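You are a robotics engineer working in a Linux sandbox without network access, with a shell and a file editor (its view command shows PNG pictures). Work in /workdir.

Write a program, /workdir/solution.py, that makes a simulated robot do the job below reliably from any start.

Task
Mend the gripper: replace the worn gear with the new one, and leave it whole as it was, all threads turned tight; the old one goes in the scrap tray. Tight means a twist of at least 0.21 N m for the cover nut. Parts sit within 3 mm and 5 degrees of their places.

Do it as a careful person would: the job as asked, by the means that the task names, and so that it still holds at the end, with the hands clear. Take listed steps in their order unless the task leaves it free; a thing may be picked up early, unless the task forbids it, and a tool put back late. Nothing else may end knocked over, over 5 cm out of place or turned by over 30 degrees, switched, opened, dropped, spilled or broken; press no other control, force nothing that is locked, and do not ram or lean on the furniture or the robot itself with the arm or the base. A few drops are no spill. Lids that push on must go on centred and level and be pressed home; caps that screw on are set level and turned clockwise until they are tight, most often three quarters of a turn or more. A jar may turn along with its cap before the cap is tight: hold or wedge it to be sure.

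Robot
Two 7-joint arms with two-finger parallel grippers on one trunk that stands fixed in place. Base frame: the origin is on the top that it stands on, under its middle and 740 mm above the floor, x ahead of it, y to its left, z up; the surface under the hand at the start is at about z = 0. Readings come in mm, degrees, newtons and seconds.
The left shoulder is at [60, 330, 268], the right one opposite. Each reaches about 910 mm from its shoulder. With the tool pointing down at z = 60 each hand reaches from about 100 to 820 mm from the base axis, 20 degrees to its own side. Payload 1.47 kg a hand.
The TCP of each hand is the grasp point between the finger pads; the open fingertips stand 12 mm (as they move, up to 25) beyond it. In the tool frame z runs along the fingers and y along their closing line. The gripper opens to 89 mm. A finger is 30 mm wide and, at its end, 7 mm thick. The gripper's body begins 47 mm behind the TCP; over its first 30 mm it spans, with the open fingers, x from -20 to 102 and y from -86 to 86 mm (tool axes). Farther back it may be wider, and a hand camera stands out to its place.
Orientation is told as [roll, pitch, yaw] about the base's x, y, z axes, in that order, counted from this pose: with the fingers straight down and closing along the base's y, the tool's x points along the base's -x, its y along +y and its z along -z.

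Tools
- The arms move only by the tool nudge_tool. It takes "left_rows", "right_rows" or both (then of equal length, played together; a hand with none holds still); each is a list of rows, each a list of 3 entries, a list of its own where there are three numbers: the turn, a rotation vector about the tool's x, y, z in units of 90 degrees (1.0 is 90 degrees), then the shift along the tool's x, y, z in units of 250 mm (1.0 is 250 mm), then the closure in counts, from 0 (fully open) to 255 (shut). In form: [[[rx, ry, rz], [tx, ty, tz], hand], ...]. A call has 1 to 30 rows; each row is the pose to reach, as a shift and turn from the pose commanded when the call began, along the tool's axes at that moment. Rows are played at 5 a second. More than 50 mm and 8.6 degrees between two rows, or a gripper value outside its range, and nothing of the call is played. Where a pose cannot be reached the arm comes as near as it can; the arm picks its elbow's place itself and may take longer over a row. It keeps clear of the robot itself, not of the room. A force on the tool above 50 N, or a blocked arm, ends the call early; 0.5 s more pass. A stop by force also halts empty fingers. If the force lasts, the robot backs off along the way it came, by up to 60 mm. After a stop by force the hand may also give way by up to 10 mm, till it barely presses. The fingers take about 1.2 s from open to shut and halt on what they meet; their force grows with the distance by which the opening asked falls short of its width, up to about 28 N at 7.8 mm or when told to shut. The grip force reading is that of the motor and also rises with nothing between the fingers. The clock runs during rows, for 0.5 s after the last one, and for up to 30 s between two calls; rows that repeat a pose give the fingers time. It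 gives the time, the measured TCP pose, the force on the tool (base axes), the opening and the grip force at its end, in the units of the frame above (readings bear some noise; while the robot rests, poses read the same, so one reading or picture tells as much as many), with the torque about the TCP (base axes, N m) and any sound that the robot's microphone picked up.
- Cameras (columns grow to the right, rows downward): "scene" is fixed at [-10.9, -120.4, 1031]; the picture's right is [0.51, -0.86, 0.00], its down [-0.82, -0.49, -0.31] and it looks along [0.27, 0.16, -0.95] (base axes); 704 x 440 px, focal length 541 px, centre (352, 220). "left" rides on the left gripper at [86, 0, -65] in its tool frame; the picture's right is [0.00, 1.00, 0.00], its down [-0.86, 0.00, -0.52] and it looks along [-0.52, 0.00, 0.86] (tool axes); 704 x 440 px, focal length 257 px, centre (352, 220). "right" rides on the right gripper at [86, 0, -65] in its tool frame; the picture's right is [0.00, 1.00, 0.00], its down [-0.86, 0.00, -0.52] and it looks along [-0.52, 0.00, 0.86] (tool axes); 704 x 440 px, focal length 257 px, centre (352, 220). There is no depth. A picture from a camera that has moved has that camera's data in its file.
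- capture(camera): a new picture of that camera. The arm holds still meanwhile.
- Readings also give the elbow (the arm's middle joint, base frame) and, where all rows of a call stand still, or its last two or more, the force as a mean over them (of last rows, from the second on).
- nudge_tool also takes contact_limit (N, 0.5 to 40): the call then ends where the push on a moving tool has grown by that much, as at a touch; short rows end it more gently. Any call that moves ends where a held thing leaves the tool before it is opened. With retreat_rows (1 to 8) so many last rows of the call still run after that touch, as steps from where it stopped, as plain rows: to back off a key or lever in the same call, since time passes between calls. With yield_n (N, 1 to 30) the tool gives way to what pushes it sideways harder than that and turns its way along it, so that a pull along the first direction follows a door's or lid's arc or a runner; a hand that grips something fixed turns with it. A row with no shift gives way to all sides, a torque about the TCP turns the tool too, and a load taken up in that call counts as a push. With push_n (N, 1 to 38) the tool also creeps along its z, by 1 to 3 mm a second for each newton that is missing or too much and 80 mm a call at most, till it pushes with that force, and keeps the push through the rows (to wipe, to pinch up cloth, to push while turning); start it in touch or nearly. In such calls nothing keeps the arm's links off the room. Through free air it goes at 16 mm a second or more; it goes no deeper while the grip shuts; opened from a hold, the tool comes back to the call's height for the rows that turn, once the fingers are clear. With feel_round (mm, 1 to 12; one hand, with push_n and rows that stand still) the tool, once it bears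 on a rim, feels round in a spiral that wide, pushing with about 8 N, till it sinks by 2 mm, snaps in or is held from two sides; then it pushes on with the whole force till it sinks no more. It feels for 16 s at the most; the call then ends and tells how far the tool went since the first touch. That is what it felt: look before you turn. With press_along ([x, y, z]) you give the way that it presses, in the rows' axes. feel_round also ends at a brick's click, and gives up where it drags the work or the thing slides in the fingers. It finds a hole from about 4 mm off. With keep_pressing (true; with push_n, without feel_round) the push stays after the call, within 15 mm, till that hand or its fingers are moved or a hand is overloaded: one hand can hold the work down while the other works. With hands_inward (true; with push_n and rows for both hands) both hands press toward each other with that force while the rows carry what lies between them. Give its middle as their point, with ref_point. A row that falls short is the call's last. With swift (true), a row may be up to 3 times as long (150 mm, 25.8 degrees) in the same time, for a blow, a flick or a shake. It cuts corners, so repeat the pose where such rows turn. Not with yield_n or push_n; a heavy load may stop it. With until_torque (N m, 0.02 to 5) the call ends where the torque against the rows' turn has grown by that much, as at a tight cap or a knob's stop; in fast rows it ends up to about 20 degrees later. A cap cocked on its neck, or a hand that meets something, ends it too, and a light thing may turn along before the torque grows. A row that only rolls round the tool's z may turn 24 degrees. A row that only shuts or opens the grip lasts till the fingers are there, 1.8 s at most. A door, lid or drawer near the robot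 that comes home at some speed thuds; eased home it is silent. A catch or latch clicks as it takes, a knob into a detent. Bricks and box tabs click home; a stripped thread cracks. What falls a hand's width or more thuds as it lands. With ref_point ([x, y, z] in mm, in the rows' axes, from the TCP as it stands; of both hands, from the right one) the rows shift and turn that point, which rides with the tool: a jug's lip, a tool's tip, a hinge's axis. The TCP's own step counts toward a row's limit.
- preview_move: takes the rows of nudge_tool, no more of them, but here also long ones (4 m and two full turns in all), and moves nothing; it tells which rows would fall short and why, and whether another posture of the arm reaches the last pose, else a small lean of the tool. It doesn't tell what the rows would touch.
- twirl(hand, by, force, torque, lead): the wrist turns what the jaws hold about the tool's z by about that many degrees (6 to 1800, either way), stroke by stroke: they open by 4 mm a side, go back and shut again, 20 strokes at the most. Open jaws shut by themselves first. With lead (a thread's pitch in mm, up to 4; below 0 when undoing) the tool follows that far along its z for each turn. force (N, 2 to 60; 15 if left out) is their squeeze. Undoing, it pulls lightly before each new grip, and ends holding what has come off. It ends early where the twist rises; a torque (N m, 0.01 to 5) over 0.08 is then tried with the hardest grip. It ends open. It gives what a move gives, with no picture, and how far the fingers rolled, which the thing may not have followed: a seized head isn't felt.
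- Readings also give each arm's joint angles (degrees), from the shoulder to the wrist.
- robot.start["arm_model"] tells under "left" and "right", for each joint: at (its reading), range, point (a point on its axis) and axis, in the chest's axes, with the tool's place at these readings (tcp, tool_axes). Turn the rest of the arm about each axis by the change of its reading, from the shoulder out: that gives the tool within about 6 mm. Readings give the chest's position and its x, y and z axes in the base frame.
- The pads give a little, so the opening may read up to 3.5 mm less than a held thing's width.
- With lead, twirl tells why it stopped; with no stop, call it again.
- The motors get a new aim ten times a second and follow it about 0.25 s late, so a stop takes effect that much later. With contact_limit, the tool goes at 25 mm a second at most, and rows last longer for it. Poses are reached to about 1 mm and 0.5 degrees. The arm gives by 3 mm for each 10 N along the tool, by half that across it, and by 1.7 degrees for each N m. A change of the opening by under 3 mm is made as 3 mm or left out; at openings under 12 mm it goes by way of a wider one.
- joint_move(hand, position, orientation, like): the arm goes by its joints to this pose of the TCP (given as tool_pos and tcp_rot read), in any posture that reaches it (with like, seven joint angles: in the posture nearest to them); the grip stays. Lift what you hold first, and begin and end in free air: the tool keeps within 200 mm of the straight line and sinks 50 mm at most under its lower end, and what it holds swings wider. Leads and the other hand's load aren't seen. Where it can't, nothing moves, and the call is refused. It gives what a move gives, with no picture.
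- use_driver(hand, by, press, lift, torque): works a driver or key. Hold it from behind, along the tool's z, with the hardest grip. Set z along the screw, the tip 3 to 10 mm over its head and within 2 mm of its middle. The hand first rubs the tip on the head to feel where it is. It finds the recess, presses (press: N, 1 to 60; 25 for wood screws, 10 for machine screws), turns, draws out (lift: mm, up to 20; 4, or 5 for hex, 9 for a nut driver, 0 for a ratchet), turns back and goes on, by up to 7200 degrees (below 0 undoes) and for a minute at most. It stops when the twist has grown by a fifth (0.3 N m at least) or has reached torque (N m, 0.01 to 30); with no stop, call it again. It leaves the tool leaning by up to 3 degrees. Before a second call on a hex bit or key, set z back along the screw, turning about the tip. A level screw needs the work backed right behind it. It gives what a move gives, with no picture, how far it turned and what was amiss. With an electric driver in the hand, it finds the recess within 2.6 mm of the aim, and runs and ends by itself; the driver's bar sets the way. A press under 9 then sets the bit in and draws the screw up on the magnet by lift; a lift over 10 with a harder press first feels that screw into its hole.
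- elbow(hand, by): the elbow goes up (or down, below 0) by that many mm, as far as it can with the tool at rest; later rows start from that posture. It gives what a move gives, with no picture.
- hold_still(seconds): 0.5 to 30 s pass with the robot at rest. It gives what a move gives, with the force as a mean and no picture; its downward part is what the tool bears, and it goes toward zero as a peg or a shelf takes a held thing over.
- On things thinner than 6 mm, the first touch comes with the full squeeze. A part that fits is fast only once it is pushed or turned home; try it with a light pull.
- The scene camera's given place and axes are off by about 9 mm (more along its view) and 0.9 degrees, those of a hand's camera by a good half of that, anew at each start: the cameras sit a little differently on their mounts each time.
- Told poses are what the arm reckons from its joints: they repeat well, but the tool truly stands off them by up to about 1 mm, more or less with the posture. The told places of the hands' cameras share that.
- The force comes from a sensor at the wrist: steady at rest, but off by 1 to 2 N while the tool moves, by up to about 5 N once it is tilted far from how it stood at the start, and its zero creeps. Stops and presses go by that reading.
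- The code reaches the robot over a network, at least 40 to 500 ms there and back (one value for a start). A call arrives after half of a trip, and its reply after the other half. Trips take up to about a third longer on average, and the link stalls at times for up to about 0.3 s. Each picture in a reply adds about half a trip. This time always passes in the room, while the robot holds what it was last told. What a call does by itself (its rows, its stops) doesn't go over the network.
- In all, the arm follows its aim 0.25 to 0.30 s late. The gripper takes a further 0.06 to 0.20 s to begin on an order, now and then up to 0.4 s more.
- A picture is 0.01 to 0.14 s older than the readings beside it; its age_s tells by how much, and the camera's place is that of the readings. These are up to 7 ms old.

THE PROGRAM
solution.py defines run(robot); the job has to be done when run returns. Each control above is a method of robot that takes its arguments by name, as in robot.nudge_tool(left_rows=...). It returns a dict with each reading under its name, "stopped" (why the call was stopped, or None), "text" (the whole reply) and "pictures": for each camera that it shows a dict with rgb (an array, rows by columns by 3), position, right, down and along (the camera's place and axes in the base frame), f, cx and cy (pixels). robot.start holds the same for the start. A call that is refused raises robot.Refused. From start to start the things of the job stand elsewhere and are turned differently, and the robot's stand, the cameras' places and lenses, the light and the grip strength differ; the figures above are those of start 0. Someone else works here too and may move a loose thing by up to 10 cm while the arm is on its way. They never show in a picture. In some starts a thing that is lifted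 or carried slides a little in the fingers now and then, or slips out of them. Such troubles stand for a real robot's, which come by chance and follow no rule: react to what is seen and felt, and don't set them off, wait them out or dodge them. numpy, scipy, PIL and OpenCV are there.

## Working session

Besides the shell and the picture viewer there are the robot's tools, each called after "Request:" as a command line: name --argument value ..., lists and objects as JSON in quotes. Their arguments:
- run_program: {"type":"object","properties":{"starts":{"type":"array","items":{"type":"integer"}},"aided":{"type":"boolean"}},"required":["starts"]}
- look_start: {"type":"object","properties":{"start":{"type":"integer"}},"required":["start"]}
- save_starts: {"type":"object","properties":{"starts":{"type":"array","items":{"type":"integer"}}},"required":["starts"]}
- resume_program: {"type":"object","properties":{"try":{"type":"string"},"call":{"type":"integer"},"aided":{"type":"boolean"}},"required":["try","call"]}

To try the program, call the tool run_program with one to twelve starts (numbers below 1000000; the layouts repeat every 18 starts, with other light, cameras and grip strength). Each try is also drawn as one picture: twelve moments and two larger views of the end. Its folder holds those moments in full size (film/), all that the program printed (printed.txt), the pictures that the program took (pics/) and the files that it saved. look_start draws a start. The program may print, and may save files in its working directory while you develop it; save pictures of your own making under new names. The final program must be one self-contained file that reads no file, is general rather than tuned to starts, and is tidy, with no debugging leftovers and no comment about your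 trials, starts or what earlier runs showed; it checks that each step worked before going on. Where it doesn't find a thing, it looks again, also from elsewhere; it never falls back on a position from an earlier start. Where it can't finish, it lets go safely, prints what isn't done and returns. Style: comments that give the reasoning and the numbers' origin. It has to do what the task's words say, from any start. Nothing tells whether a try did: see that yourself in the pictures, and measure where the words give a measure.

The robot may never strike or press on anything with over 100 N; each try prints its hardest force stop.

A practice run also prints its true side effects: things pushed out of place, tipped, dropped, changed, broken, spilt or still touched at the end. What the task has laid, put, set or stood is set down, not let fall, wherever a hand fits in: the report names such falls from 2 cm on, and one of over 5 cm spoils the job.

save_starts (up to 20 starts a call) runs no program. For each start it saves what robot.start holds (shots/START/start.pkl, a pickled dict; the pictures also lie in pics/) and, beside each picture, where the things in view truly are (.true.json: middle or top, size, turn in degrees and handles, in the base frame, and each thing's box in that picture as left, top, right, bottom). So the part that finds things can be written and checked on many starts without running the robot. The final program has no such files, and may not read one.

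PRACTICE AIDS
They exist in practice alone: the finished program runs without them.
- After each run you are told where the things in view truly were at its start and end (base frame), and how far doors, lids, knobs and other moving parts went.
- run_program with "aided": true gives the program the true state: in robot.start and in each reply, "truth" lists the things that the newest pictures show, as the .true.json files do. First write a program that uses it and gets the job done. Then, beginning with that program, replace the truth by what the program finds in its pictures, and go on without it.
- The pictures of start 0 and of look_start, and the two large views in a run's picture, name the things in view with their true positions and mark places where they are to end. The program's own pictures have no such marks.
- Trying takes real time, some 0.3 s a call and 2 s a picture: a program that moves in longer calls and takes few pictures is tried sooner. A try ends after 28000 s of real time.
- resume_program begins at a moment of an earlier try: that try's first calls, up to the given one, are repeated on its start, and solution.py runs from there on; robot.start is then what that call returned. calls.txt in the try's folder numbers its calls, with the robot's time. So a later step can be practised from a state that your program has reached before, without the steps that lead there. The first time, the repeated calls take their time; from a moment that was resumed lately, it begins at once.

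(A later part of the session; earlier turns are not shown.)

```bash
cd /workdir; md5sum solution.py; ls runs | tail -15; cat runs/041_start120/calls.txt | tail -20; cat runs/041_start120/printed.txt; cat dev/p3_hand.py
```

```text
19301d44d0a2b796e04ae516ffbd09a1  solution.py
040_start109
040_start110
040_start99
041_start111
041_start112
041_start113
041_start114
041_start115
041_start116
041_start117
041_start118
041_start119
041_start120
041_start121
041_start122
49 96.6 s nudge_tool
50 164.8 s twirl
51 170.5 s nudge_tool
52 172.3 s nudge_tool
53 239.9 s twirl
54 245.6 s nudge_tool
55 247.5 s nudge_tool
56 271.0 s twirl
57 273.1 s nudge_tool
58 277.0 s nudge_tool
59 278.8 s nudge_tool
60 281.3 s nudge_tool
61 282.9 s nudge_tool
62 284.8 s nudge_tool
63 285.8 s nudge_tool
64 288.9 s nudge_tool
65 289.7 s nudge_tool
66 291.1 s nudge_tool
67 293.0 s nudge_tool
68 294.9 s nudge_tool
Stopped: the right arm's way is not free (the arm fell short). Not done: take off the second nut, take off the cover, scrap the worn gear, put in the new gear, check the jaws, put on the cover, screw on the first nut, screw on the second nut.

# ---------------------------------------------------------------------------- the arms

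# Level reach from the shoulder with the tool upright, from the arm's model with a margin.
# Each degree of lean takes the wrist 4.3 mm outward, and so both limits inward.
NEAR, FAR, GAIN_BY_LEAN, MOST_LEAN = 235.0, 670.0, 4.3, 32.0
ROLL_RANGE = 140.0                      # of the last joint's 175; the elbow's drift takes the rest
TOOL_LENGTH = 210.0                     # from the wrist's middle to the TCP
SHUT = 255


class Hand:
    """One arm, moved in base coordinates."""

    def __init__(self, robot, side):
        self.robot, self.side = robot, side
        self.sign = 1 if side == "left" else -1
        start = robot.start
        self.shoulder = (np.array(start["chest position"]) + np.array(start["chest axes"]).T
                         @ start["arm_model"][side]["point"][0])
        self.closure, self.held = 0, None
        self.read(start)
        self.aim_p, self.aim_R = self.p, self.R
        picture = start["pictures"][side]
        self.camera_place = self.R.T @ (picture["position"] - self.p)
        told_axes = np.c_[picture["right"], picture["down"], picture["along"]]
        self.camera_axes = Rotation.from_matrix(self.R.T @ told_axes).as_matrix()
        self.mount = np.zeros(6)        # the camera's true shift and turn from that told place
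        self.table_tint = None

    def read(self, reply):
        """Takes a reply's readings. Gives why its call stopped, or None."""
        self.p = np.array(reply[self.side + "_tool_pos"], float)
        angles = reply[self.side + "_tcp_rot"]
        self.R = Rotation.from_euler("xyz", angles, degrees=True).as_matrix() @ DOWN
        self.yaw, self.lean = float(angles[2]), math.hypot(*angles[:2])
        self.opening = float(reply[self.side + "_gripper_width"])
        self.pull = -float(reply[self.side + "_contact_force"][2])
        self.roll = float(reply[self.side + "_joint angles"][6])
        self.elbow = np.array(reply[self.side + "_elbow"], float)
        return reply.get("stopped")

    def reaches(self, place, lean=0.0):
        """Also for an array of places. Near the other shoulder the arm would have to duck."""
        own, other = (np.linalg.norm(place[..., :2] - self.shoulder[:2] * (1, k), axis=-1) for k in (1, -1))
        wrist = own + GAIN_BY_LEAN * lean
        return (wrist > NEAR - 1) & (wrist < FAR) & (other > 210)

    def lean_for(self, place):
        return float(np.clip((NEAR - apart(place, self.shoulder)) / GAIN_BY_LEAN, 0, MOST_LEAN))

    def drawn_in(self, place, z):
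        """Over that place at height z, or as near to it as the arm's length allows there."""
        far = math.sqrt(FAR ** 2 - (z + TOOL_LENGTH - self.shoulder[2]) ** 2)
        return at_height(self.shoulder + (place[:3] - self.shoulder) * min(1, far / apart(place, self.shoulder)), z)

    def facing(self, place):
        """The yaw with the camera beyond the place: the last joint is then in mid range,
        and a lean takes the wrist straight away from the shoulder."""
        return bearing(place[:2] - self.shoulder[:2]) + 180

    def turn_to(self, place, yaw):
        """The turn to that yaw which suits the last joint, and that joint's angle after it."""
        swing = wrap(self.facing(place) - self.facing(self.p))
        roll = wrap(self.roll + self.sign * (yaw - self.yaw - swing))
        return self.sign * (roll - self.roll) + swing, roll

    def play(self, poses, **options):
        """One call through these poses. Gives why it stopped, or None."""
        rows = [[(to_rotvec(self.aim_R.T @ R) / 90).tolist(), (self.aim_R.T @ (p - self.aim_p) / 250).tolist(),
                 self.closure] for p, R in poses]
        stopped = self.read(self.robot.nudge_tool(**{self.side + "_rows": rows}, **options))
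        # Rows count from the commanded pose, which is never told. The measured one is off it
        # by half a millimetre of stick and slip, so only a part of a small error is believed.
        place, axes = poses[-1]
        trust = 1.0 if stopped or np.linalg.norm(self.p - place) > 1.5 else 0.35
        self.aim_p = place + trust * (self.p - place)
        self.aim_R = axes @ from_rotvec(trust * to_rotvec(axes.T @ self.R))
        if self.held and self.opening < self.held.width / 3:
            print(f"The {self.held.name} has slipped out of the fingers.")
            raise Dropped(f"the {self.held.name} is lost")
        return stopped

    def follow(self, places, yaw=None, lean=None, step=35.0, **options):
        """Along straight lines through the places, by step a row, taking up the yaw and the
        lean (about the fingers' closing line) on the way. Gives why it stopped, or None."""
        first_yaw = bearing(self.aim_R[:, 1]) - 90
        turn = 0.0 if yaw is None else self.turn_to(places[-1], yaw)[0] + wrap(self.yaw - first_yaw)
        tilt = to_rotvec(tool_axes(first_yaw).T @ self.aim_R)
        change = np.zeros(3) if lean is None else (0, -lean, 0) - tilt
        corners = np.array([self.aim_p, *places], float)
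        lengths = np.r_[0, np.cumsum(np.linalg.norm(np.diff(corners, axis=0), axis=1) + 1e-6)]
        # A row may turn by 8.6 degrees at the most.
        count = math.ceil(max(lengths[-1] / step, (abs(turn) + np.linalg.norm(change)) / 7))
        poses = [(np.array([np.interp(share * lengths[-1], lengths, axis) for axis in corners.T]),
                  tool_axes(first_yaw + share * turn) @ from_rotvec(tilt + share * change))
                 for share in np.arange(1, count + 1) / count]
        for first in range(0, count, 24):               # 24 rows stay under half a turn
            chunk = poses[first:first + 24]
            stopped = self.play(chunk + chunk[-1:], **options)      # the arm lags by over a row
            if stopped:
                return stopped
            place, axes = chunk[-1]
            if np.linalg.norm(place - self.p) > 10 or np.linalg.norm(to_rotvec(axes.T @ self.R)) > 1.5:
                return "the arm fell short"
        return None

    def shift(self, rise, **options):
        """Straight up or down. Gives why it stopped, or None."""
        return self.follow([self.aim_p + rise * UP], **options)

    def use(self, control, **arguments):
        """Calls a control that moves the arm by itself."""
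        reply = control(hand=self.side, **arguments)
        self.read(reply)
        self.aim_p, self.aim_R = self.p, self.R
        return reply

    def go(self, places, yaw=None, lean=None, step=35.0):
        """A move through free air; if it is stopped, one more try at a creeping pace."""
        if self.follow(places, yaw, lean, step):
            rest = [at_height(self.p, max(self.p[2], *(p[2] for p in places))), *places[-2:]]
            stopped = self.follow(rest, yaw, lean, 5.0, contact_limit=15)
            if stopped:
                raise GiveUp(f"the {self.side} arm's way is not free ({stopped})")

    def travel(self, place, yaw=None, lean=0.0):
        """Up, across and down, so that the hand crosses at the greater of the two heights."""
        top = max(self.p[2], place[2])
        if top > self.p[2] + 3:
            self.go([self.drawn_in(self.p, top)])
        self.go([self.drawn_in(place, top), place], yaw, lean)
        if self.elbow[2] < self.shoulder[2] + 100:      # sagging further, it could sweep the table
            self.use(self.robot.elbow, by=200)

    def stay(self, **options):
        return self.play([(self.aim_p, self.aim_R)] * 2, **options)

    def open(self, opening):
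        self.held, self.closure = None, round(SHUT * (1 - opening / FULL_OPENING))
        self.stay()

    def shut(self):
        self.closure = SHUT
        self.stay()

    def twirl(self, **arguments):
        """Gives why it stopped (an empty text for no stop) and how far the fingers rolled."""
        self.held = None
        reply = self.use(self.robot.twirl, **arguments)
        stopped = reply["stopped"] or ""
        self.closure = SHUT if "still held" in stopped else round(SHUT * (1 - self.opening / FULL_OPENING))
        return stopped, abs(float(reply["fingers rolled"]))
```

View /workdir/runs/041_start120/film.png

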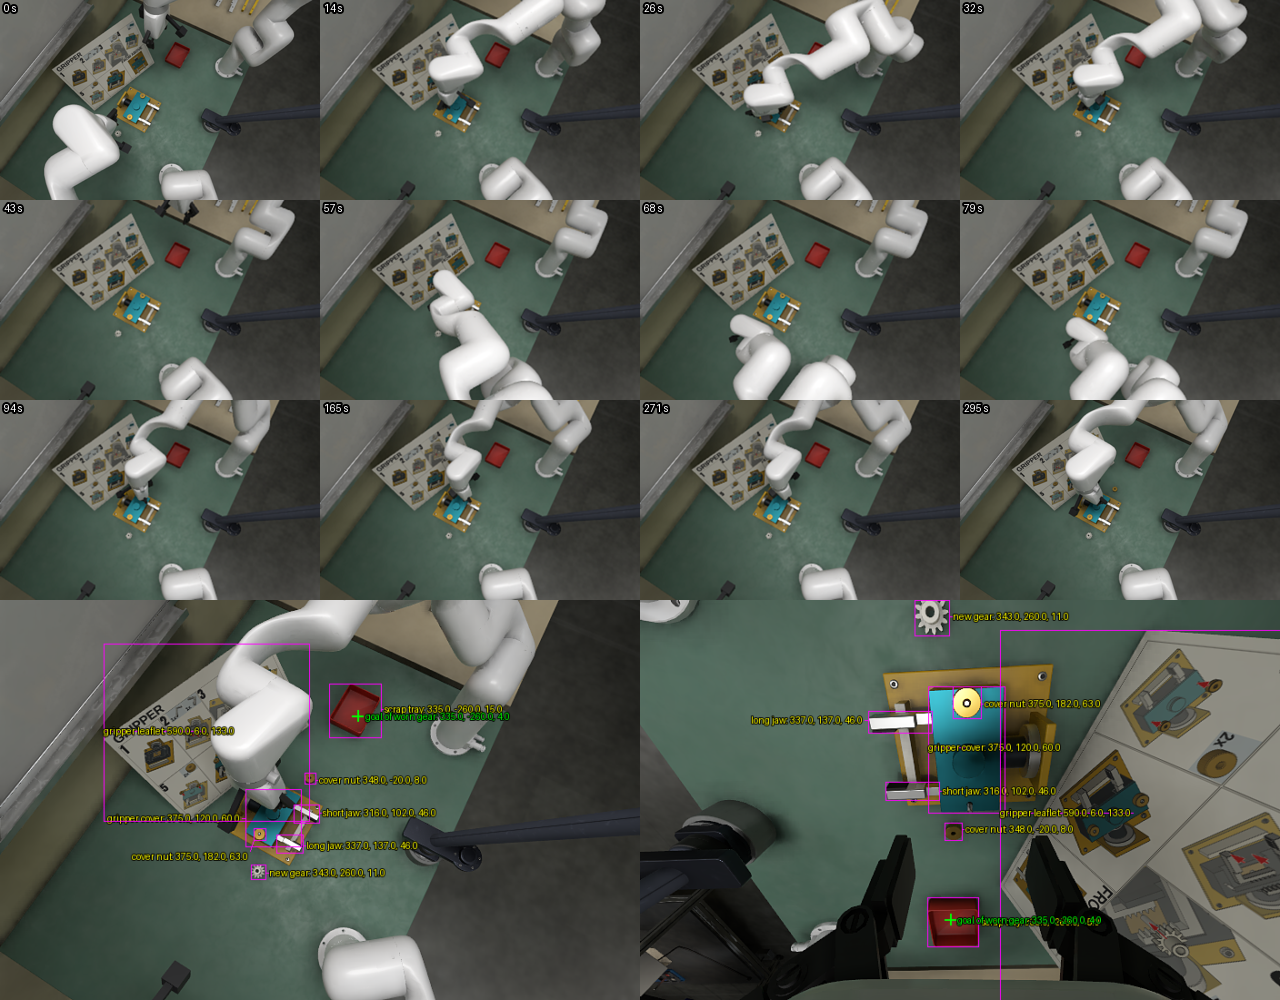

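```bash
cd /workdir; cat dev/p4_job.py
```

```text
# ---------------------------------------------------------------------------- the things

HIGH = 380.0                    # TCP height well above the leaflet, the tallest thing (265)
LOOK_UP = 115.0                 # TCP above a part's foot for a close look; clears the fixture too
CARRY_LOW = 38.0                # a carried part's foot clears the tray's rim (30) ...
CARRY_HIGH = FIXTURE_TOP + 8    # ... and the fixture only where it has to
TRAY_FLOOR = 4.0
TIGHT = 0.26                    # N m: the 0.21 asked for, and the wrist sensor's error
THREAD_PITCH = 1.0
THREAD_TURN = 360 * (THREAD_START - NUT_SEAT) / THREAD_PITCH
HAND_RADIUS = 95.0              # the gripper's body spans 86 mm to either side
POST_CLEARANCE = 160.0          # nearer to the trunk's post than this x, the forearm would meet it
ATTEMPTS = 6


class Thing:
    """Something loose, with the pose where it was last seen or put.
    It looks the same after a turn by `period`; None stands for any turn."""

    def __init__(self, name, colour, size, height, model, period):
        self.name, self.colour, self.size, self.height = name, colour, np.array(size), height
        self.model, self.period = model, period
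        self.oblong = size[0] != size[1]
        self.radius = math.hypot(*size) / 2 if self.oblong else size[0] / 2
        self.pose = None

    def distance(self, places):
        """Level distance from its outline; 0 within it."""
        local = (places[..., :2] - self.pose[:2]) @ rot_z(self.pose[5])[:2, :2]
        if self.oblong:
            return np.linalg.norm(np.maximum(abs(local) - self.size / 2, 0), axis=-1)
        return np.maximum(np.linalg.norm(local, axis=-1) - self.radius, 0)


class Part(Thing):
    """Gripped by something round, `width` across, with the fingertips `tip` above its foot.
    In the gripper it sits at `y` and height `seat`, on a pin or studs that end at `entry`."""

    def __init__(self, name, colour, size, height, model, period, width, tip, y, seat, entry):
        super().__init__(name, colour, size, height, model, period)
        self.width, self.grip_height = width, tip + tip_reach(width)
        self.y, self.seat, self.entry = y, seat, entry
        self.in_hand = None             # its place and axes in the tool's frame


def make_gear(name, colour):
    return Part(name, colour, (35, 35), 8, GEAR, 30, width=18, tip=12, y=0, seat=GEAR_SEAT, entry=PIN_TOP)


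def make_nut(name, stud):
    return Part(name, "brass", (28, 28), 12, NUT, None, width=27.5, tip=3.5, y=stud, seat=NUT_SEAT, entry=STUD_TOP)


class Job:
    def __init__(self, robot):
        self.hands = [Hand(robot, "left"), Hand(robot, "right")]
        self.main = self.helper = self.fixture = self.first_phase = None
        self.table = np.zeros(GRID_SHAPE, bool)         # where bare table has been seen
        self.tray = Thing("scrap tray", "red", (100, 130), 22, TRAY, 180)
        self.cover = Part("cover", "teal", (76, 146), 5, COVER, 180,
                          width=36, tip=7.5, y=0, seat=COVER_SEAT, entry=STUD_TOP)
        self.worn, self.new = make_gear("worn gear", "brass"), make_gear("new gear", "grey")
        self.nuts = [make_nut("first nut", STUDS[0]), make_nut("second nut", STUDS[1])]
        self.things = [self.tray, self.cover, self.worn, self.new, *self.nuts]
        self.obstructed = []                            # places and yaws where fingers met something

    # ------------------------------------------------------------------------ places

    def on_fixture(self, y, z, turn=0.0):
        return level_pose(self.fixture[:3] + rot_z(self.fixture[5]) @ (0, y, 0), self.fixture[2] + z,
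                          self.fixture[5] + turn)

    def home(self, part):
        return self.on_fixture(part.y, part.seat)

    def from_fixture(self, places):
        """Level distance from the fixture's outline; 0 within it."""
        local = (np.asarray(places)[..., :2] - self.fixture[:2]) @ rot_z(self.fixture[5])[:2, :2]
        return np.linalg.norm(local - np.clip(local, *FIXTURE_EXTENT), axis=-1)

    def room(self, but):
        """For each grid cell, the distance to anything but bare table and that one thing."""
        free = self.table.copy()
        if but.pose is not None:
            free |= but.distance(GRID) < 25             # what it hides, seen aslant
        others = [thing.distance(GRID) for thing in self.things if thing is not but and thing.pose is not None]
        return np.min([depth_within(tidied(free, cv2.MORPH_CLOSE, 5)), self.from_fixture(GRID), *others], axis=0)

    def headroom(self):
        """For each grid cell, the distance to what may be tall, like the leaflet: any large
        patch that is neither bare table nor one of the job's things."""
        known = [self.from_fixture(GRID), *(thing.distance(GRID) for thing in self.things if thing.pose is not None)]
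        low = tidied(self.table, cv2.MORPH_OPEN, 7) | (np.min(known, axis=0) < 25)
        return depth_within(tidied(low, cv2.MORPH_CLOSE, 15))

    def free_spot(self, part, hand, lean=0.0, wanted=50.0):
        """A pose on bare table, near to the fixture, with room for the part and the open
        fingers; if it can be had, as much room as wanted."""
        def distance(place):
            return np.linalg.norm(GRID - place[:2], axis=2)

        def lack(values, wanted):
            return 5 * np.maximum(wanted - values, 0)
        room, headroom = self.room(part), self.headroom()
        usable = hand.reaches(GRID, lean) & (depth_within(self.main.reaches(GRID)) > 15)
        usable &= (GRID[..., 0] > POST_CLEARANCE) & (headroom > HAND_RADIUS)
        cost = distance(self.home(part)) + distance(hand.p) + lack(GRID[..., 0], POST_CLEARANCE + 25)
        cost += lack(headroom, HAND_RADIUS + 35) + lack(distance(self.rest_spot(self.helper)), 260)
        # An oblong part counts as two discs, one round each of its ends. The open fingers need
        # 45 mm unless the hand is free to choose its yaw, which a leaning one is not.
        needed = max(12 + (part.size[0] / math.sqrt(2) if part.oblong else part.radius), 45 if lean else 0)
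        yaws = self.fixture[5] + np.array([0, 90]) if part.oblong and not lean else [self.held_pose(hand)[5]]
        options = []
        for yaw in yaws:
            end = rot_z(yaw)[:2, 1] * (part.size[1] - part.size[0]) / 2
            space = np.minimum(room[cell_of(GRID + end)], room[cell_of(GRID - end)])
            costs = np.where(usable & (space > needed), cost + 3 * lack(space, wanted), np.inf)
            options.append((costs.min(), level_pose(GRID.reshape(-1, 2)[costs.argmin()], 0, yaw)))
        least, pose = min(options, key=lambda option: option[0])
        if least == np.inf:
            raise GiveUp(f"there is no room to lay down the {part.name}")
        return pose

    def route(self, hand, spot, lean):
        """Places from the held part to that spot, round a corner if that keeps it over bare
        table: whatever falls there stays upright and harms nothing."""
        start, end = self.held_pose(hand)[:2], spot[:2]
        room, headroom = self.room(hand.held), self.headroom()

        def cost(line):
            cells = cell_of(line)
            barred = ~hand.reaches(line, np.linspace(hand.lean, lean, len(line)))
            barred |= (headroom[cells] < HAND_RADIUS) | (line[:, 0] < POST_CLEARANCE)
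            weights = 1 + 10 * (room[cells] < hand.held.radius + 5) + 100 * barred
            return np.linalg.norm(np.diff(line, axis=0), axis=1) @ weights[1:]
        offsets = np.linspace(-0.5, 0.5, 11) * apart(start, end)
        corners = [(start + end) / 2 + offset for offset in itertools.product(offsets, offsets)]
        return min((np.vstack([np.linspace(start, corner, 30), np.linspace(corner, end, 30)]) for corner in corners),
                   key=cost)

    def lookout(self, hand, place, z):
        """The nearest spot to that place, at height z, where the hand is free to turn."""
        usable = hand.reaches(GRID) & (GRID[..., 0] > POST_CLEARANCE) & (self.headroom() > HAND_RADIUS + 10)
        distances = np.where(usable, np.linalg.norm(GRID - place[:2], axis=2), np.inf)
        return hand.drawn_in(at_height(GRID.reshape(-1, 2)[distances.argmin()], z), z)

    def approach(self, hand, place, yaw, lean=0.0):
        """Travels there; over the top, if the straight way leads past something tall."""
        way = self.headroom()[cell_of(np.linspace(hand.p, place, 40))]
        if way.min() < min(way[0], way[-1], HAND_RADIUS) - 15:
            hand.go([hand.drawn_in(hand.p, HIGH)])
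        hand.travel(place, yaw, lean)

    def rest_spot(self, hand):
        """High up and far from the fixture, but well within the table: walls stand at its edges."""
        contours = cv2.findContours(np.uint8(self.table), cv2.RETR_EXTERNAL, cv2.CHAIN_APPROX_SIMPLE)[0]
        edge = np.float32(GRID_CORNER + GRID_STEP * cv2.convexHull(max(contours, key=cv2.contourArea))[..., ::-1])

        def merit(spot):
            inside = cv2.pointPolygonTest(edge, (spot[0], spot[1]), True)
            return apart(spot, self.fixture) - 5 * max(0, 150 - inside)
        return max((at_height(hand.shoulder + rot_z(angle) @ (290, 0, 0), HIGH) for angle in range(-40, 41, 5)),
                   key=merit)

    def rest(self, hand):
        spot = self.rest_spot(hand)
        hand.travel(spot, hand.facing(spot) - hand.sign * 130)      # the camera on the robot's side

    def roomiest(self, hand, thing, place, yaws):
        """Of these yaws at that place, the one with room for the open fingers and for the
        gripper's body, which is felt for at the corners of its outline."""
        room, headroom = self.room(thing), self.headroom()
        probes = np.array([(0, 30), (0, -30), (102, 30), (102, -30), (0, 86), (0, -86), (-45, 0)])

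        def merit(yaw):
            spots = place[:2] + probes @ tool_axes(yaw)[:2, :2].T
            fingers = min(room[cell_of(spots[:2])].min(), 15)
            body = min(headroom[cell_of(spots[2:])].min(), 20) + min(self.from_fixture(spots[2:]).min(), 15) / 2
            met = sum(apart(place, where) < 10 and abs(wrap(yaw - tried, 180)) < 25 for where, tried in self.obstructed)
            awkward = hand.turn_to(place, yaw)[0] if hand.held else wrap(yaw - hand.facing(place))
            return 4 * fingers + 2 * body - abs(awkward) / 10 - 60 * met
        return max(yaws, key=merit)

    def sidestep(self, part, yaw):
        """The pads are 30 mm wide, so they can take a part well off their middle. Gives the
        shift that keeps the open fingers' corners off what the part lies next to."""
        room, axes, half = self.room(part), tool_axes(yaw), part.width / 2
        corners = np.array(list(itertools.product((-16, 16), (-half - 19, -half, half, half + 19), [0]))) @ axes.T
        return max((step * axes[:, 0] for step in (0, -5, 5, -10, 10)),
                   key=lambda shift: min(room[cell_of(part.pose[:3] + corners + shift)].min(), 3))

    def stance(self, hand, thing):
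        """Yaw and lean for gripping a thing where it lies."""
        facing, lean = hand.facing(thing.pose), hand.lean_for(thing.pose)
        if lean > 0 or thing is self.tray:
            return facing, lean
        turns = np.arange(-120, 121, 15)
        if thing.oblong:                # the wrist must also reach the yaw that puts it back
            turns = wrap(thing.pose[5] - self.fixture[5]) / 2 + np.arange(-45, 46, 15)
        return self.roomiest(hand, thing, thing.pose, facing + turns), 0.0

    # ------------------------------------------------------------------------ looking

    def look(self, hand):
        shot = Shot(hand)
        self.table |= shot.mask("table", 0)
        return shot

    def overviews(self):
        """Takes both hands from one wide view to the next, and gives the pictures of each."""
        # From these spots before the shoulders the two cameras cover the table's whole width.
        for x, y, turn in ((260, 190, 135), (260, 190, 45), (300, 260, -45)):
            for hand in self.hands:
                spot = np.array([x, hand.sign * y, HIGH])
                hand.travel(spot, hand.facing(spot) - hand.sign * turn)
            yield [self.look(hand) for hand in self.hands]
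            if self.fixture is not None:        # its outer ends show better from the places of rest
                for hand in self.hands:
                    self.rest(hand)
                yield [self.look(hand) for hand in self.hands]

    def survey(self):
        """Finds the fixture, the tray and the new gear from high up, and shares out the work."""
        for shots in self.overviews():
            if self.fixture is None:
                self.fixture = self.spot_fixture(shots)
            for thing, shot in itertools.product((self.tray, self.new), shots):
                if thing.pose is None:
                    thing.pose = self.spot(shot, thing)
            if all(pose is not None for pose in (self.fixture, self.tray.pose, self.new.pose)):
                break
        else:
            raise GiveUp("the gripper, the tray or the new gear is not to be seen")

        def margin(hand):
            distances = [apart(self.home(nut), hand.shoulder) for nut in self.nuts]
            return min(min(distances) - NEAR, FAR - max(distances), FAR - apart(self.tray.pose, hand.shoulder))
        self.helper, self.main = sorted(self.hands, key=margin)
        if margin(self.main) < 0:
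            raise GiveUp("neither arm reaches both the gripper and the tray")
        self.rest(self.helper)
        self.fixture = self.calibrate(self.main, WHOLE, ((0, 220, -120), (-62, 125, -110), (62, 125, -30),
                                                         (-90, 150, 30), (62, 150, 110), (0, 125, 70)))
        for part in (self.cover, self.worn, *self.nuts):
            part.pose = self.home(part)
        self.first_phase = self.mesh_phase()

    def spot_fixture(self, shots):
        """The leaflet shows it too, but only the real one fits the model at its true size."""
        fits = [fit([shot], WHOLE, pose + (0, 0, 0, 0, 0, turn), (15, 15, 10, 2, 2, 6), (14, 8, 4, 2, 1.5))
                for shot in shots for pose in shot.blobs("teal", COVER_SEAT + 5, self.cover.size)
                for turn in (0, 180)]
        pose, _, support = max(fits, key=lambda result: result[2], default=(None, None, 0))
        return level_pose(pose, 0, pose[5]) if support > 0.6 else None

    def calibrate(self, hand, model, views):
        """Turning the hand over the fixture moves the camera's error round, but not the
        fixture: so one fit to all the views (y, height, turn) gives both. Gives the fixture's pose."""
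        # The told camera places are off by about 5 mm and half a degree. From high up that
        # misplaces the fixture by up to 25 mm, while a fit finds home from 15 mm off.
        guesses = [self.fixture + (x, y, 0, 0, 0, 0) for x, y in itertools.product((0, -15, 15), repeat=2)]
        for rise in (0, 40):
< truncated lines 264-485 >
...ave slid down by the fingers' overlap
                pose = self.held_pose(hand)
                part.pose = level_pose(pose, 0, pose[5])
                self.let_go(hand, part)
                return
            self.table[np.linalg.norm(GRID - spot[:2], axis=2) < part.radius + 20] = False     # taken since
        raise GiveUp(f"the {part.name} finds no bare table")

    def put_aside(self, hand, lean=0.0):
        """Sees to it that the held part ends on the table."""
        try:
            if self.from_fixture(hand.p) == 0:
                self.lift_out(hand)
            self.lay_down(hand, lean)
        except Dropped:
            self.retrieve(hand)

    def retrieve(self, hand):
        """After a slip: gets the part back onto the table, upright."""
        part = hand.held
        part.pose, hand.held = self.held_pose(hand), None
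        hand.go([at_height(hand.p, max(hand.p[2], LOOK_UP))], step=20)
        self.salvage(hand, part)

    def salvage(self, hand, part):
        for _ in range(2 * ATTEMPTS):
            hand.open(FULL_OPENING)
            expected, part.pose = part.pose, self.hunt(hand, part)
            if apart(part.pose, expected) > 70:         # too far off to be measured well
                continue
            height, tilt = part.pose[2], tilt_of(part.pose)
            if tilt < 7 and (height < 2.5 or part is self.worn and self.within_tray(part.pose)):
                part.pose = level_pose(part.pose, 0, part.pose[5])
                return
            if self.headroom()[cell_of(part.pose)] < 45 or not hand.reaches(part.pose, MOST_LEAN / 2):
                break
            if tilt > 25 and part.model.discs:
                self.tip_up(hand, part)
                continue
            yaw, lean = self.stance(hand, part)
            if self.grip(hand, part, yaw, lean):
                self.put_aside(hand, lean)
                return
        raise GiveUp(f"the fallen {part.name} cannot be set upright")

    def tip_up(self, hand, part):
        """Takes a tumbled part by its rim and sets it down with the hand swung over. The
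        gripper's body clears the table from 20 degrees on the camera's side to 60 on the other;
        that swing topples the part at least into its next resting tilt."""
        axis, tilt = axes_of(part.pose)[:, 2], tilt_of(part.pose)
        radius, foot, top = part.model.discs[0]
        middle = part.pose[:3] + axis * (foot + top) / 2
        yaw = bearing(axis) + 180 if tilt < 170 else self.stance(hand, part)[0]
        camera = middle + tool_axes(yaw) @ (100, 0, 0)
        lean = 20 if min(self.from_fixture(camera), self.headroom()[cell_of(camera)]) > 25 else 0
        # For gripping and carrying it counts as an upright lump as wide as that rim.
        lowest = min(z * axis[2] - r * math.hypot(*axis[:2]) for r, *ends in part.model.discs for z in ends)
        lump = copy(part)
        lump.pose, lump.width = level_pose(middle, max(part.pose[2] + lowest, 0)), 2 * radius
        lump.grip_height = max(middle[2] - lump.pose[2] - 11, 2) + tip_reach(lump.width)
        part.pose = None
        if not self.grip(hand, lump, yaw, lean):
            part.pose = lump.pose
            return
        with suppress(Dropped):
            # The hand swings across the arm's direction, which keeps the wrist in mid range.
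            spot, headroom = self.free_spot(lump, hand, wanted=140), self.headroom()
            yaws = hand.facing(spot) + np.array([-90, 90])
            wrists = np.array([spot[:3] - TOOL_LENGTH * tool_axes(yaw, -60)[:, 2] for yaw in yaws])
            yaw = yaws[np.minimum(headroom[cell_of(wrists)], self.from_fixture(wrists)).argmax()]
            self.carry(hand, spot, yaw, lean)
            lean = max(lean - tilt, -60)
            place = at_height(spot, 45) - tip_reach(lump.width) * tool_axes(yaw, lean)[:, 2]
            hand.follow([place], yaw, lean, contact_limit=10)
            hand.shift(-45, step=2, contact_limit=4)
        part.pose = level_pose(hand.p + tip_reach(lump.width) * hand.R[:, 2])
        self.let_go(hand, lump)

    def within_tray(self, pose):
        return self.tray.distance(pose) == 0 and pose[2] < TRAY_FLOOR + 3

    def take_hold(self, part):
        """Grips the cover or a gear where it sits in the gripper."""
        hand = self.main
        for _ in range(ATTEMPTS):
            part.pose = self.home(part)
            if self.grip(hand, part, hand.facing(part.pose)):
                return
        raise GiveUp(f"the {part.name} cannot be gripped")

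    def insert(self, seat, turn, wary):
        """Slides the held part over its pin or studs; if wary, only when the picture shows it
        well gripped. Gives whether it went down to the seat."""
        hand = self.main
        part = hand.held
        target = self.on_fixture(part.y, seat, turn)

        def hand_yaw():
            """Near the middle of the wrist's range; the cover goes back the same way round."""
            facing = hand.facing(target)
            if part.period is None:
                return facing
            fitting = wrap(hand.yaw + target[5] - self.held_pose(hand)[5] - facing)
            return facing + (fitting if part.oblong and abs(fitting) < ROLL_RANGE else wrap(fitting, part.period))
        self.carry(hand, target, hand_yaw())
        if not self.sits_in_hand(hand) and wary:
            return False
        yaw = hand_yaw()
        # The play is half a millimetre. The joints stick on small moves, so the last errors
        # are taken out while the hand sinks.
        for gap in (8, 5, 2.5):
            place = at_height(target, self.fixture[2] + part.entry + gap) - tool_axes(yaw) @ part.in_hand[0]
            if hand.follow([place], yaw, 0.0, step=3, contact_limit=5):
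                break
        if self.lower(hand, target[2]) > 2:
            hand.stay(push_n=6, feel_round=3)
        return self.held_pose(hand)[2] - target[2] < 2

    def set_in(self, part, seat, turn=0.0):
        """Takes a part from the table into the gripper; the fingers stay on it. If it has slid
        in the fingers or does not go in, it is laid down and gripped anew. Where three fresh
        grips look amiss, the light is more likely at fault: then touch has to decide."""
        for attempt in range(ATTEMPTS):
            try:
                self.pick(part)
                if self.insert(seat, turn, wary=attempt < 3):
                    part.pose = self.on_fixture(part.y, seat, turn)
                    return
                self.put_aside(self.main)
            except Dropped:
                self.retrieve(self.main)
        raise GiveUp(f"the {part.name} does not go into its place")

    # ------------------------------------------------------------------------ the steps

    def centre_on_nut(self, nut, foot):
        hand = self.main
        place = self.on_fixture(nut.y, foot + nut.grip_height)[:3]
        hand.go([place], hand.facing(place), 0.0, step=3)

    def pull_off(self, nut):
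        """Tries the nut with a light pull. Gives whether it came off its thread."""
        hand = self.main
        hand.shut()
        unloaded = hand.pull
        # The thread's very end can cling, unless the nut is turned and pulled at once.
        stopped = (hand.follow([hand.aim_p + 4 * UP], hand.yaw + 60, contact_limit=8)
                   or hand.shift(5, step=2, contact_limit=8))
        if not stopped and hand.pull - unloaded < 4:        # it weighs 0.7 N; the pads slide from 11 N on
            return True
        hand.open(nut.width + 15)
        self.centre_on_nut(nut, THREAD_START)
        return False

    def unscrew(self, nut):
        hand = self.main
        nut.pose = self.home(nut)
        if not self.reach_for(hand, nut, hand.facing(nut.pose)):
            raise GiveUp(f"the fingers do not get round the {nut.name}")
        turned = 0.0
        for _ in range(10):             # a call makes over two of the thread's six turns
            left = float(np.clip(THREAD_TURN + 180 - turned, 360, 1800))
            stopped, rolled = hand.twirl(by=-left, force=40, lead=-THREAD_PITCH)
            turned += rolled
            if "still held" in stopped:
                break
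            self.centre_on_nut(nut, min(NUT_SEAT + THREAD_PITCH * turned / 360, THREAD_START))
            if turned > THREAD_TURN and self.pull_off(nut):
                break
        else:
            raise GiveUp(f"the {nut.name} does not come off")
        self.note_grip(hand, nut, level_pose(hand.p, hand.p[2] - nut.grip_height))
        self.put_aside(hand)

    def take_off(self, part):
        self.take_hold(part)
        self.put_aside(self.main)

    def lies_in_tray(self):
        """Whether a look from above shows the worn gear within the tray's rim."""
        hand = self.main
        hand.open(FULL_OPENING)
        if not self.find(hand, self.tray):
            raise GiveUp("the tray is out of reach")
        brown = Shot(hand).mask(self.worn.colour, TRAY_FLOOR + self.worn.height)
        area = brown[self.tray.distance(GRID) == 0].sum() * GRID_STEP ** 2
        return area > 150               # of its 800 mm2, half may be lost in the hand's shadow

    def scrap_worn_gear(self):
        hand = self.main
        self.take_hold(self.worn)
        for _ in range(ATTEMPTS):
            try:
                if hand.held:
                    self.lift_out(hand)
                else:
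                    self.pick(self.worn)
                self.carry(hand, self.tray.pose, *self.stance(hand, self.tray))
                if not self.find(hand, self.tray):
                    raise GiveUp("the tray is out of reach")
                self.carry(hand, self.tray.pose, *self.stance(hand, self.tray))
                if self.lower(hand, TRAY_FLOOR) > 13:
                    self.put_aside(hand)
                    continue
                self.worn.pose = level_pose(self.held_pose(hand))
                self.let_go(hand, self.worn)
            except Dropped:
                self.retrieve(hand)
            if self.lies_in_tray():
                return
        raise GiveUp("the worn gear does not get into the tray")

    def mesh_phase(self):
        """How far the gear must be turned to suit the racks, told by where the jaws stand."""
        hand, sightings = self.main, []
        for z, turn in ((170, 90), (150, 60), (200, 110)):
            hand.travel(at_height(self.fixture, z), self.fixture[5] - hand.sign * turn)
            shot = Shot(hand)
            poses, _, supports = zip(*(fit([shot], JAW, self.on_fixture(jaw, 0), (4, 4, 0, 0, 0, 0), (8, 4, 2, 1.5))
                                       for jaw in JAWS))
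            sightings.append((min(supports), rot_z(self.fixture[5])[:, 1] @ (poses[1] - poses[0])[:3]))
            if min(supports) > JAW.enough:
                break
        support, span = max(sightings)
        if support < FAINT:
            raise GiveUp("the gripper's jaws are not to be seen")
        return math.degrees((span - (JAWS[1] - JAWS[0])) / 2 / PITCH_RADIUS)

    def install(self, part):
        """Puts in the new gear or the cover."""
        for _ in range(3):
            self.set_in(part, part.seat, self.mesh_phase() if part is self.new else 0.0)
            self.let_go(self.main, part)
            if self.sits_home(part):
                return
            self.take_off(part)
        raise GiveUp(f"the {part.name} does not sit in its place")

    def set_jaws(self):
        """If the racks have been pushed along, the gear drives them back."""
        hand = self.main
        for _ in range(3):
            phase = self.mesh_phase() - self.first_phase
            if abs(math.radians(phase)) * PITCH_RADIUS < 1.5:       # half of the 3 mm allowed
                return
            self.take_hold(self.new)
            hand.follow([hand.aim_p], hand.yaw - phase, until_torque=0.15)
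            self.new.pose = self.home(self.new)
            self.let_go(hand, self.new)
        raise GiveUp("the jaws do not go back to their places")

    def tighten(self, nut):
        """Turns the nut down its stud. Gives whether the wrist has felt the twist twice.
        Over many strokes the fingers may creep off its middle, which feigns a twist; so the
        end is turned in single strokes, each centred anew. A weak grip slips in half of them."""
        turned, felt, stroke = 0.0, 0, 120.0
        for _ in range(30):
            by = stroke if felt else float(np.clip(THREAD_TURN - turned, stroke, 1800))
            stopped, rolled = self.main.twirl(by=by, force=30, lead=THREAD_PITCH, torque=TIGHT)
            turned += rolled
            felt += "torque" in stopped
            self.centre_on_nut(nut, max(THREAD_START - THREAD_PITCH * turned / 360, NUT_SEAT))
            if felt == 2:
                return True
        return False

    def screw_on(self, nut):
        for _ in range(3):
            self.set_in(nut, THREAD_START)
            tight = self.tighten(nut)
            self.let_go(self.main, nut)
            if tight and self.sits_home(nut):
                nut.pose = self.home(nut)
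                return
            self.unscrew(nut)
        raise GiveUp(f"the {nut.name} does not get tight")

    def fetch_new_gear(self):
        """Comes first, so that nothing is taken apart unless the new gear can be had."""
        for _ in range(ATTEMPTS):
            if self.main.reaches(self.new.pose):
                return
            self.bring_near(self.new)
        raise GiveUp("the new gear cannot be brought within reach")

    def steps(self):
        return [("find the things", self.survey),
                ("fetch the new gear", self.fetch_new_gear),
                *((f"take off the {nut.name}", partial(self.unscrew, nut)) for nut in self.nuts),
                ("take off the cover", partial(self.take_off, self.cover)),
                ("scrap the worn gear", self.scrap_worn_gear),
                ("put in the new gear", partial(self.install, self.new)),
                ("check the jaws", self.set_jaws),
                ("put on the cover", partial(self.install, self.cover)),
                *((f"screw on the {nut.name}", partial(self.screw_on, nut)) for nut in self.nuts)]

    def stand_down(self):
        """Ends with nothing held and the hands clear."""
        for hand in self.hands:
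            with suppress(GiveUp, hand.robot.Refused):
                if hand.held:
                    self.put_aside(hand)
            with suppress(GiveUp, hand.robot.Refused):
                if hand.p[2] < LOOK_UP + NUT_SEAT:
                    hand.open(min(hand.opening + 15, FULL_OPENING))
                    hand.go([at_height(hand.p, 250)], step=20)


def run(robot):
    job = Job(robot)
    steps = job.steps()
    try:
        while steps:
            steps[0][1]()
            steps.pop(0)
    except (GiveUp, robot.Refused) as reason:
        print(f"Stopped: {reason}. Not done: {', '.join(name for name, _ in steps)}.")
    job.stand_down()
```

```bash
cd /workdir; cat dev/p9_debug.py; cat dev/build.sh; cat dev/lg.sh; cat dev/kin.py; ls runs/041_start120
```

```text
# ======================= development harness (not part of the final file)
import pickle, traceback, functools, time as _time
np.set_printoptions(precision=2, suppress=True, linewidth=220)
_LOG = open("log.txt", "w"); _REC = []; _ST = {"t": 0, "depth": 0, "n": 0, "truth": None, "ctx": []}
def _log(*a):
    print(f"{_ST['n']:4d} {_ST['t']:6.1f}", "  " * _ST["depth"], *a, file=_LOG, flush=True)
def _fmt(x):
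    if isinstance(x, (Hand,)): return x.side
    if isinstance(x, Thing): return x.name
    if isinstance(x, Shot): return f"shot{getattr(x,'n','')}"
    if isinstance(x, Model): return "model"
    if isinstance(x, (float, np.floating)): return f"{x:.2f}"
    if isinstance(x, (tuple, list)): return "(" + ",".join(_fmt(i) for i in x) + ")"
    return str(x)
class _Spy:
    def __init__(s, robot): s._r = robot; s.start = robot.start; s.Refused = robot.Refused
    def __getattr__(s, name):
        f = getattr(s._r, name)
        def call(**k):
            r = f(**k); _ST["n"] += 1; _ST["t"] = r.get("t", _ST["t"])
            if name == "capture": _ST["truth"] = r.get("truth"); _ST["pic"] = r["pictures"][k["camera"]]; return r
            side = k.get("hand") or ("left" if "left_rows" in k else "right")
            extra = " | ".join(l for l in r["text"].split("\n") if not l.startswith(("left_", "right_", "chest", "t:", "right joints", "left joints", "truth")))
            opts = {a: b for a, b in k.items() if not a.endswith("_rows")}
            _log(f". {name[:5]} {side[0]} {len(k.get(side + '_rows', []))}r {opts or ''} p", r[side + "_tool_pos"], r[side + "_tcp_rot"], "w", r[side + "_gripper_width"],
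                 "g", r[side + "_grip_force"], "F", r[side + "_contact_force"], "Tz", r[side + "_wrist_torque"][2], "e", round(r[side + "_elbow"][2]), "q", [round(q) for q in r[side + "_joint angles"]], extra[:260])
            return r
        return call
def _trace(cls, name):
    f = getattr(cls, name)
    @functools.wraps(f)
    def g(self, *a, **k):
        _log(f"> {name}", _fmt(a), k or ""); _ST["depth"] += 1; _ST["ctx"].append(name)
        try: r = f(self, *a, **k)
        except BaseException as e:
            _ST["depth"] -= 1; _ST["ctx"].pop(); _log(f"! {name}", repr(e)); raise
        _ST["depth"] -= 1; _ST["ctx"].pop()
        if r is not None: _log(f"< {name}", _fmt(r))
        return r
    setattr(cls, name, g)
for _n, _f in list(vars(Job).items()):
    if callable(_f) and _n not in ("__init__", "overviews", "on_fixture", "from_fixture", "room", "rest_spot", "headroom", "sidestep", "lookout", "route", "within_tray", "held_pose", "stance", "home", "steps", "roomiest", "look", "measure", "note_grip"): _trace(Job, _n)
_shot_init = Shot.__init__
def _si(self, hand):
    _shot_init(self, hand); self.n = _ST["n"]
    pic = dict(_ST["pic"]); pic.pop("rgb")
    held = hand.held
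    _REC.append(dict(n=self.n, side=hand.side, pic=pic, p=hand.p, R=hand.R, w=hand.opening, mount=hand.mount.copy(), tint=hand.table_tint, ctx=list(_ST["ctx"]),
                     cam=(hand.camera_place, hand.camera_axes), truth=_ST["truth"], held=held and (held.name, held.in_hand), fixture=_ST["job"].fixture,
                     poses={t.name: t.pose for t in _ST["job"].things}))
    if _ST["truth"]:
        _log("  TRUE", "; ".join(f"{t['name']} {t['centre']} z{t['foot_top_z'][0]} y{t['yaw']} t{t['tilt']}" for t in _ST["truth"] if "centre" in t and any(k in t["name"] for k in ("gear", "cover", "tray"))).replace(".0", ""))
Shot.__init__ = _si
_job_init = Job.__init__
def _ji(self, robot): _job_init(self, robot); _ST["job"] = self
Job.__init__ = _ji
_fit = fit
def fit(shots, model, pose, spread, *a, **k):
    r = _fit(shots, model, pose, spread, *a, **k)
    _log("  fit", _fmt(shots), [n for n, m in globals().items() if m is model], r[0], "d", r[0] - pose, f"sup {r[2]:.2f}", r[1] if len(shots) > 1 else "")
    return r
def _wrap(name):
    f = globals()[name]
    def g(*a, **k):
        r = f(*a, **k); _log(" ", name, r); return r
    globals()[name] = g
_wrap("fit_top"); _wrap("fit_body")
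_run = run
def run(robot):
    try: _run(_Spy(robot))
    except Exception:
        print(traceback.format_exc()[-900:]); _log(traceback.format_exc())
    pickle.dump(_REC, open("rec.pkl", "wb"))
    print("calls", _ST["n"], "t", _ST["t"])
#!/bin/bash
# build.sh [clean]
cd /workdir/dev; cat p1_base.py p2_vision.py p3_hand.py p4_job.py > ../solution.py
[ "$1" = clean ] || cat p9_debug.py >> ../solution.py
python3 -m py_compile ../solution.py && wc -l ../solution.py; rm -rf ../__pycache__
#!/bin/bash
# lg.sh run from to [width]
awk -v a=$2 -v b=$3 '$1>=a && $1<=b' /workdir/runs/$1/log.txt | sed -E -e "s/\{'hand': '(right|left)', //" -e 's/ +/ /g' -e 's/; the commanded pose.*//' -e 's/the force on the tool changed by as much as was asked/CONTACT/' -e 's/stopped in row ([0-9]+) \((right|left) hand\)/stop@\1/' | cut -c1-${4:-230}
import numpy as np, pickle
from scipy.spatial.transform import Rotation as Rot
class Kin:
    def __init__(s, m, chest=(0,0,268.)):
        s.at=np.array(m['at']); s.P=np.array(m['point'])+chest; s.A=np.array(m['axis']); s.A/=np.linalg.norm(s.A,axis=1)[:,None]
        s.tcp=np.array(m['tcp'])+chest; s.R=np.array(m['tool_axes']).T; s.rng=np.array(m['range'])
    def fk(s,q):
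        R=np.eye(3); t=np.zeros(3); P=[];A=[]
        for i in range(7):
            P.append(R@s.P[i]+t); A.append(R@s.A[i])
            Ri=Rot.from_rotvec(s.A[i]*np.radians(q[i]-s.at[i])).as_matrix()
            t=t+R@(s.P[i]-Ri@s.P[i]); R=R@Ri
        return R@s.tcp+t,R@s.R,np.array(P),np.array(A)
    def ik(s,p,Rt,q,it=100):
        q=np.array(q,float)
        for _ in range(it):
            x,R,P,A=s.fk(q)
            e=np.r_[p-x,200*Rot.from_matrix(Rt@R.T).as_rotvec()]
            if np.linalg.norm(e)<0.05: return q
            J=np.r_[np.cross(A,x-P).T,200*A.T]
            for k in range(3):
                dq=np.degrees(J.T@np.linalg.solve(J@J.T+25*np.eye(6),e))
                bad=((q<=s.rng[:,0])&(dq<0))|((q>=s.rng[:,1])&(dq>0))
                if not bad.any(): break
                J[:,bad]=0
            dq*=min(1,15/np.abs(dq).max())
            q=np.clip(q+dq,s.rng[:,0],s.rng[:,1])
        return None
if __name__=='__main__':
    np.set_printoptions(precision=1,suppress=True)
    d=pickle.load(open('/workdir/shots/0/start.pkl','rb'))
    K=Kin(d['arm_model']['left'])
    print(K.fk([36.7, -65.4, -44.6, 181.0, -44.8, 64.7, -142.3]))
    print(K.fk([0,0,0,0,0,0,0]))
    for q4 in (181,175,170,160):
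        x,R,P,A=K.fk([0,0,0,q4,0,0,0]); print(q4,np.linalg.norm(P[4]-P[0]))
    rng=np.random.default_rng(0)
    for r in (120,140,160,180,200):
        sols=[]
        for k in range(25):
            q=K.ik(np.array([60+r,330,35.]),np.diag([-1,1,-1.]),rng.uniform(K.rng[:,0],K.rng[:,1]))
            if q is not None: sols.append(q)
        print(r,len(sols))
        for q in sols[:8]: 
            P=K.fk(q)[2]; print('   ',q,'elbow',P[3],'wrist',P[4])
calls.txt
film
film.png
pics
printed.txt
solution.py
```

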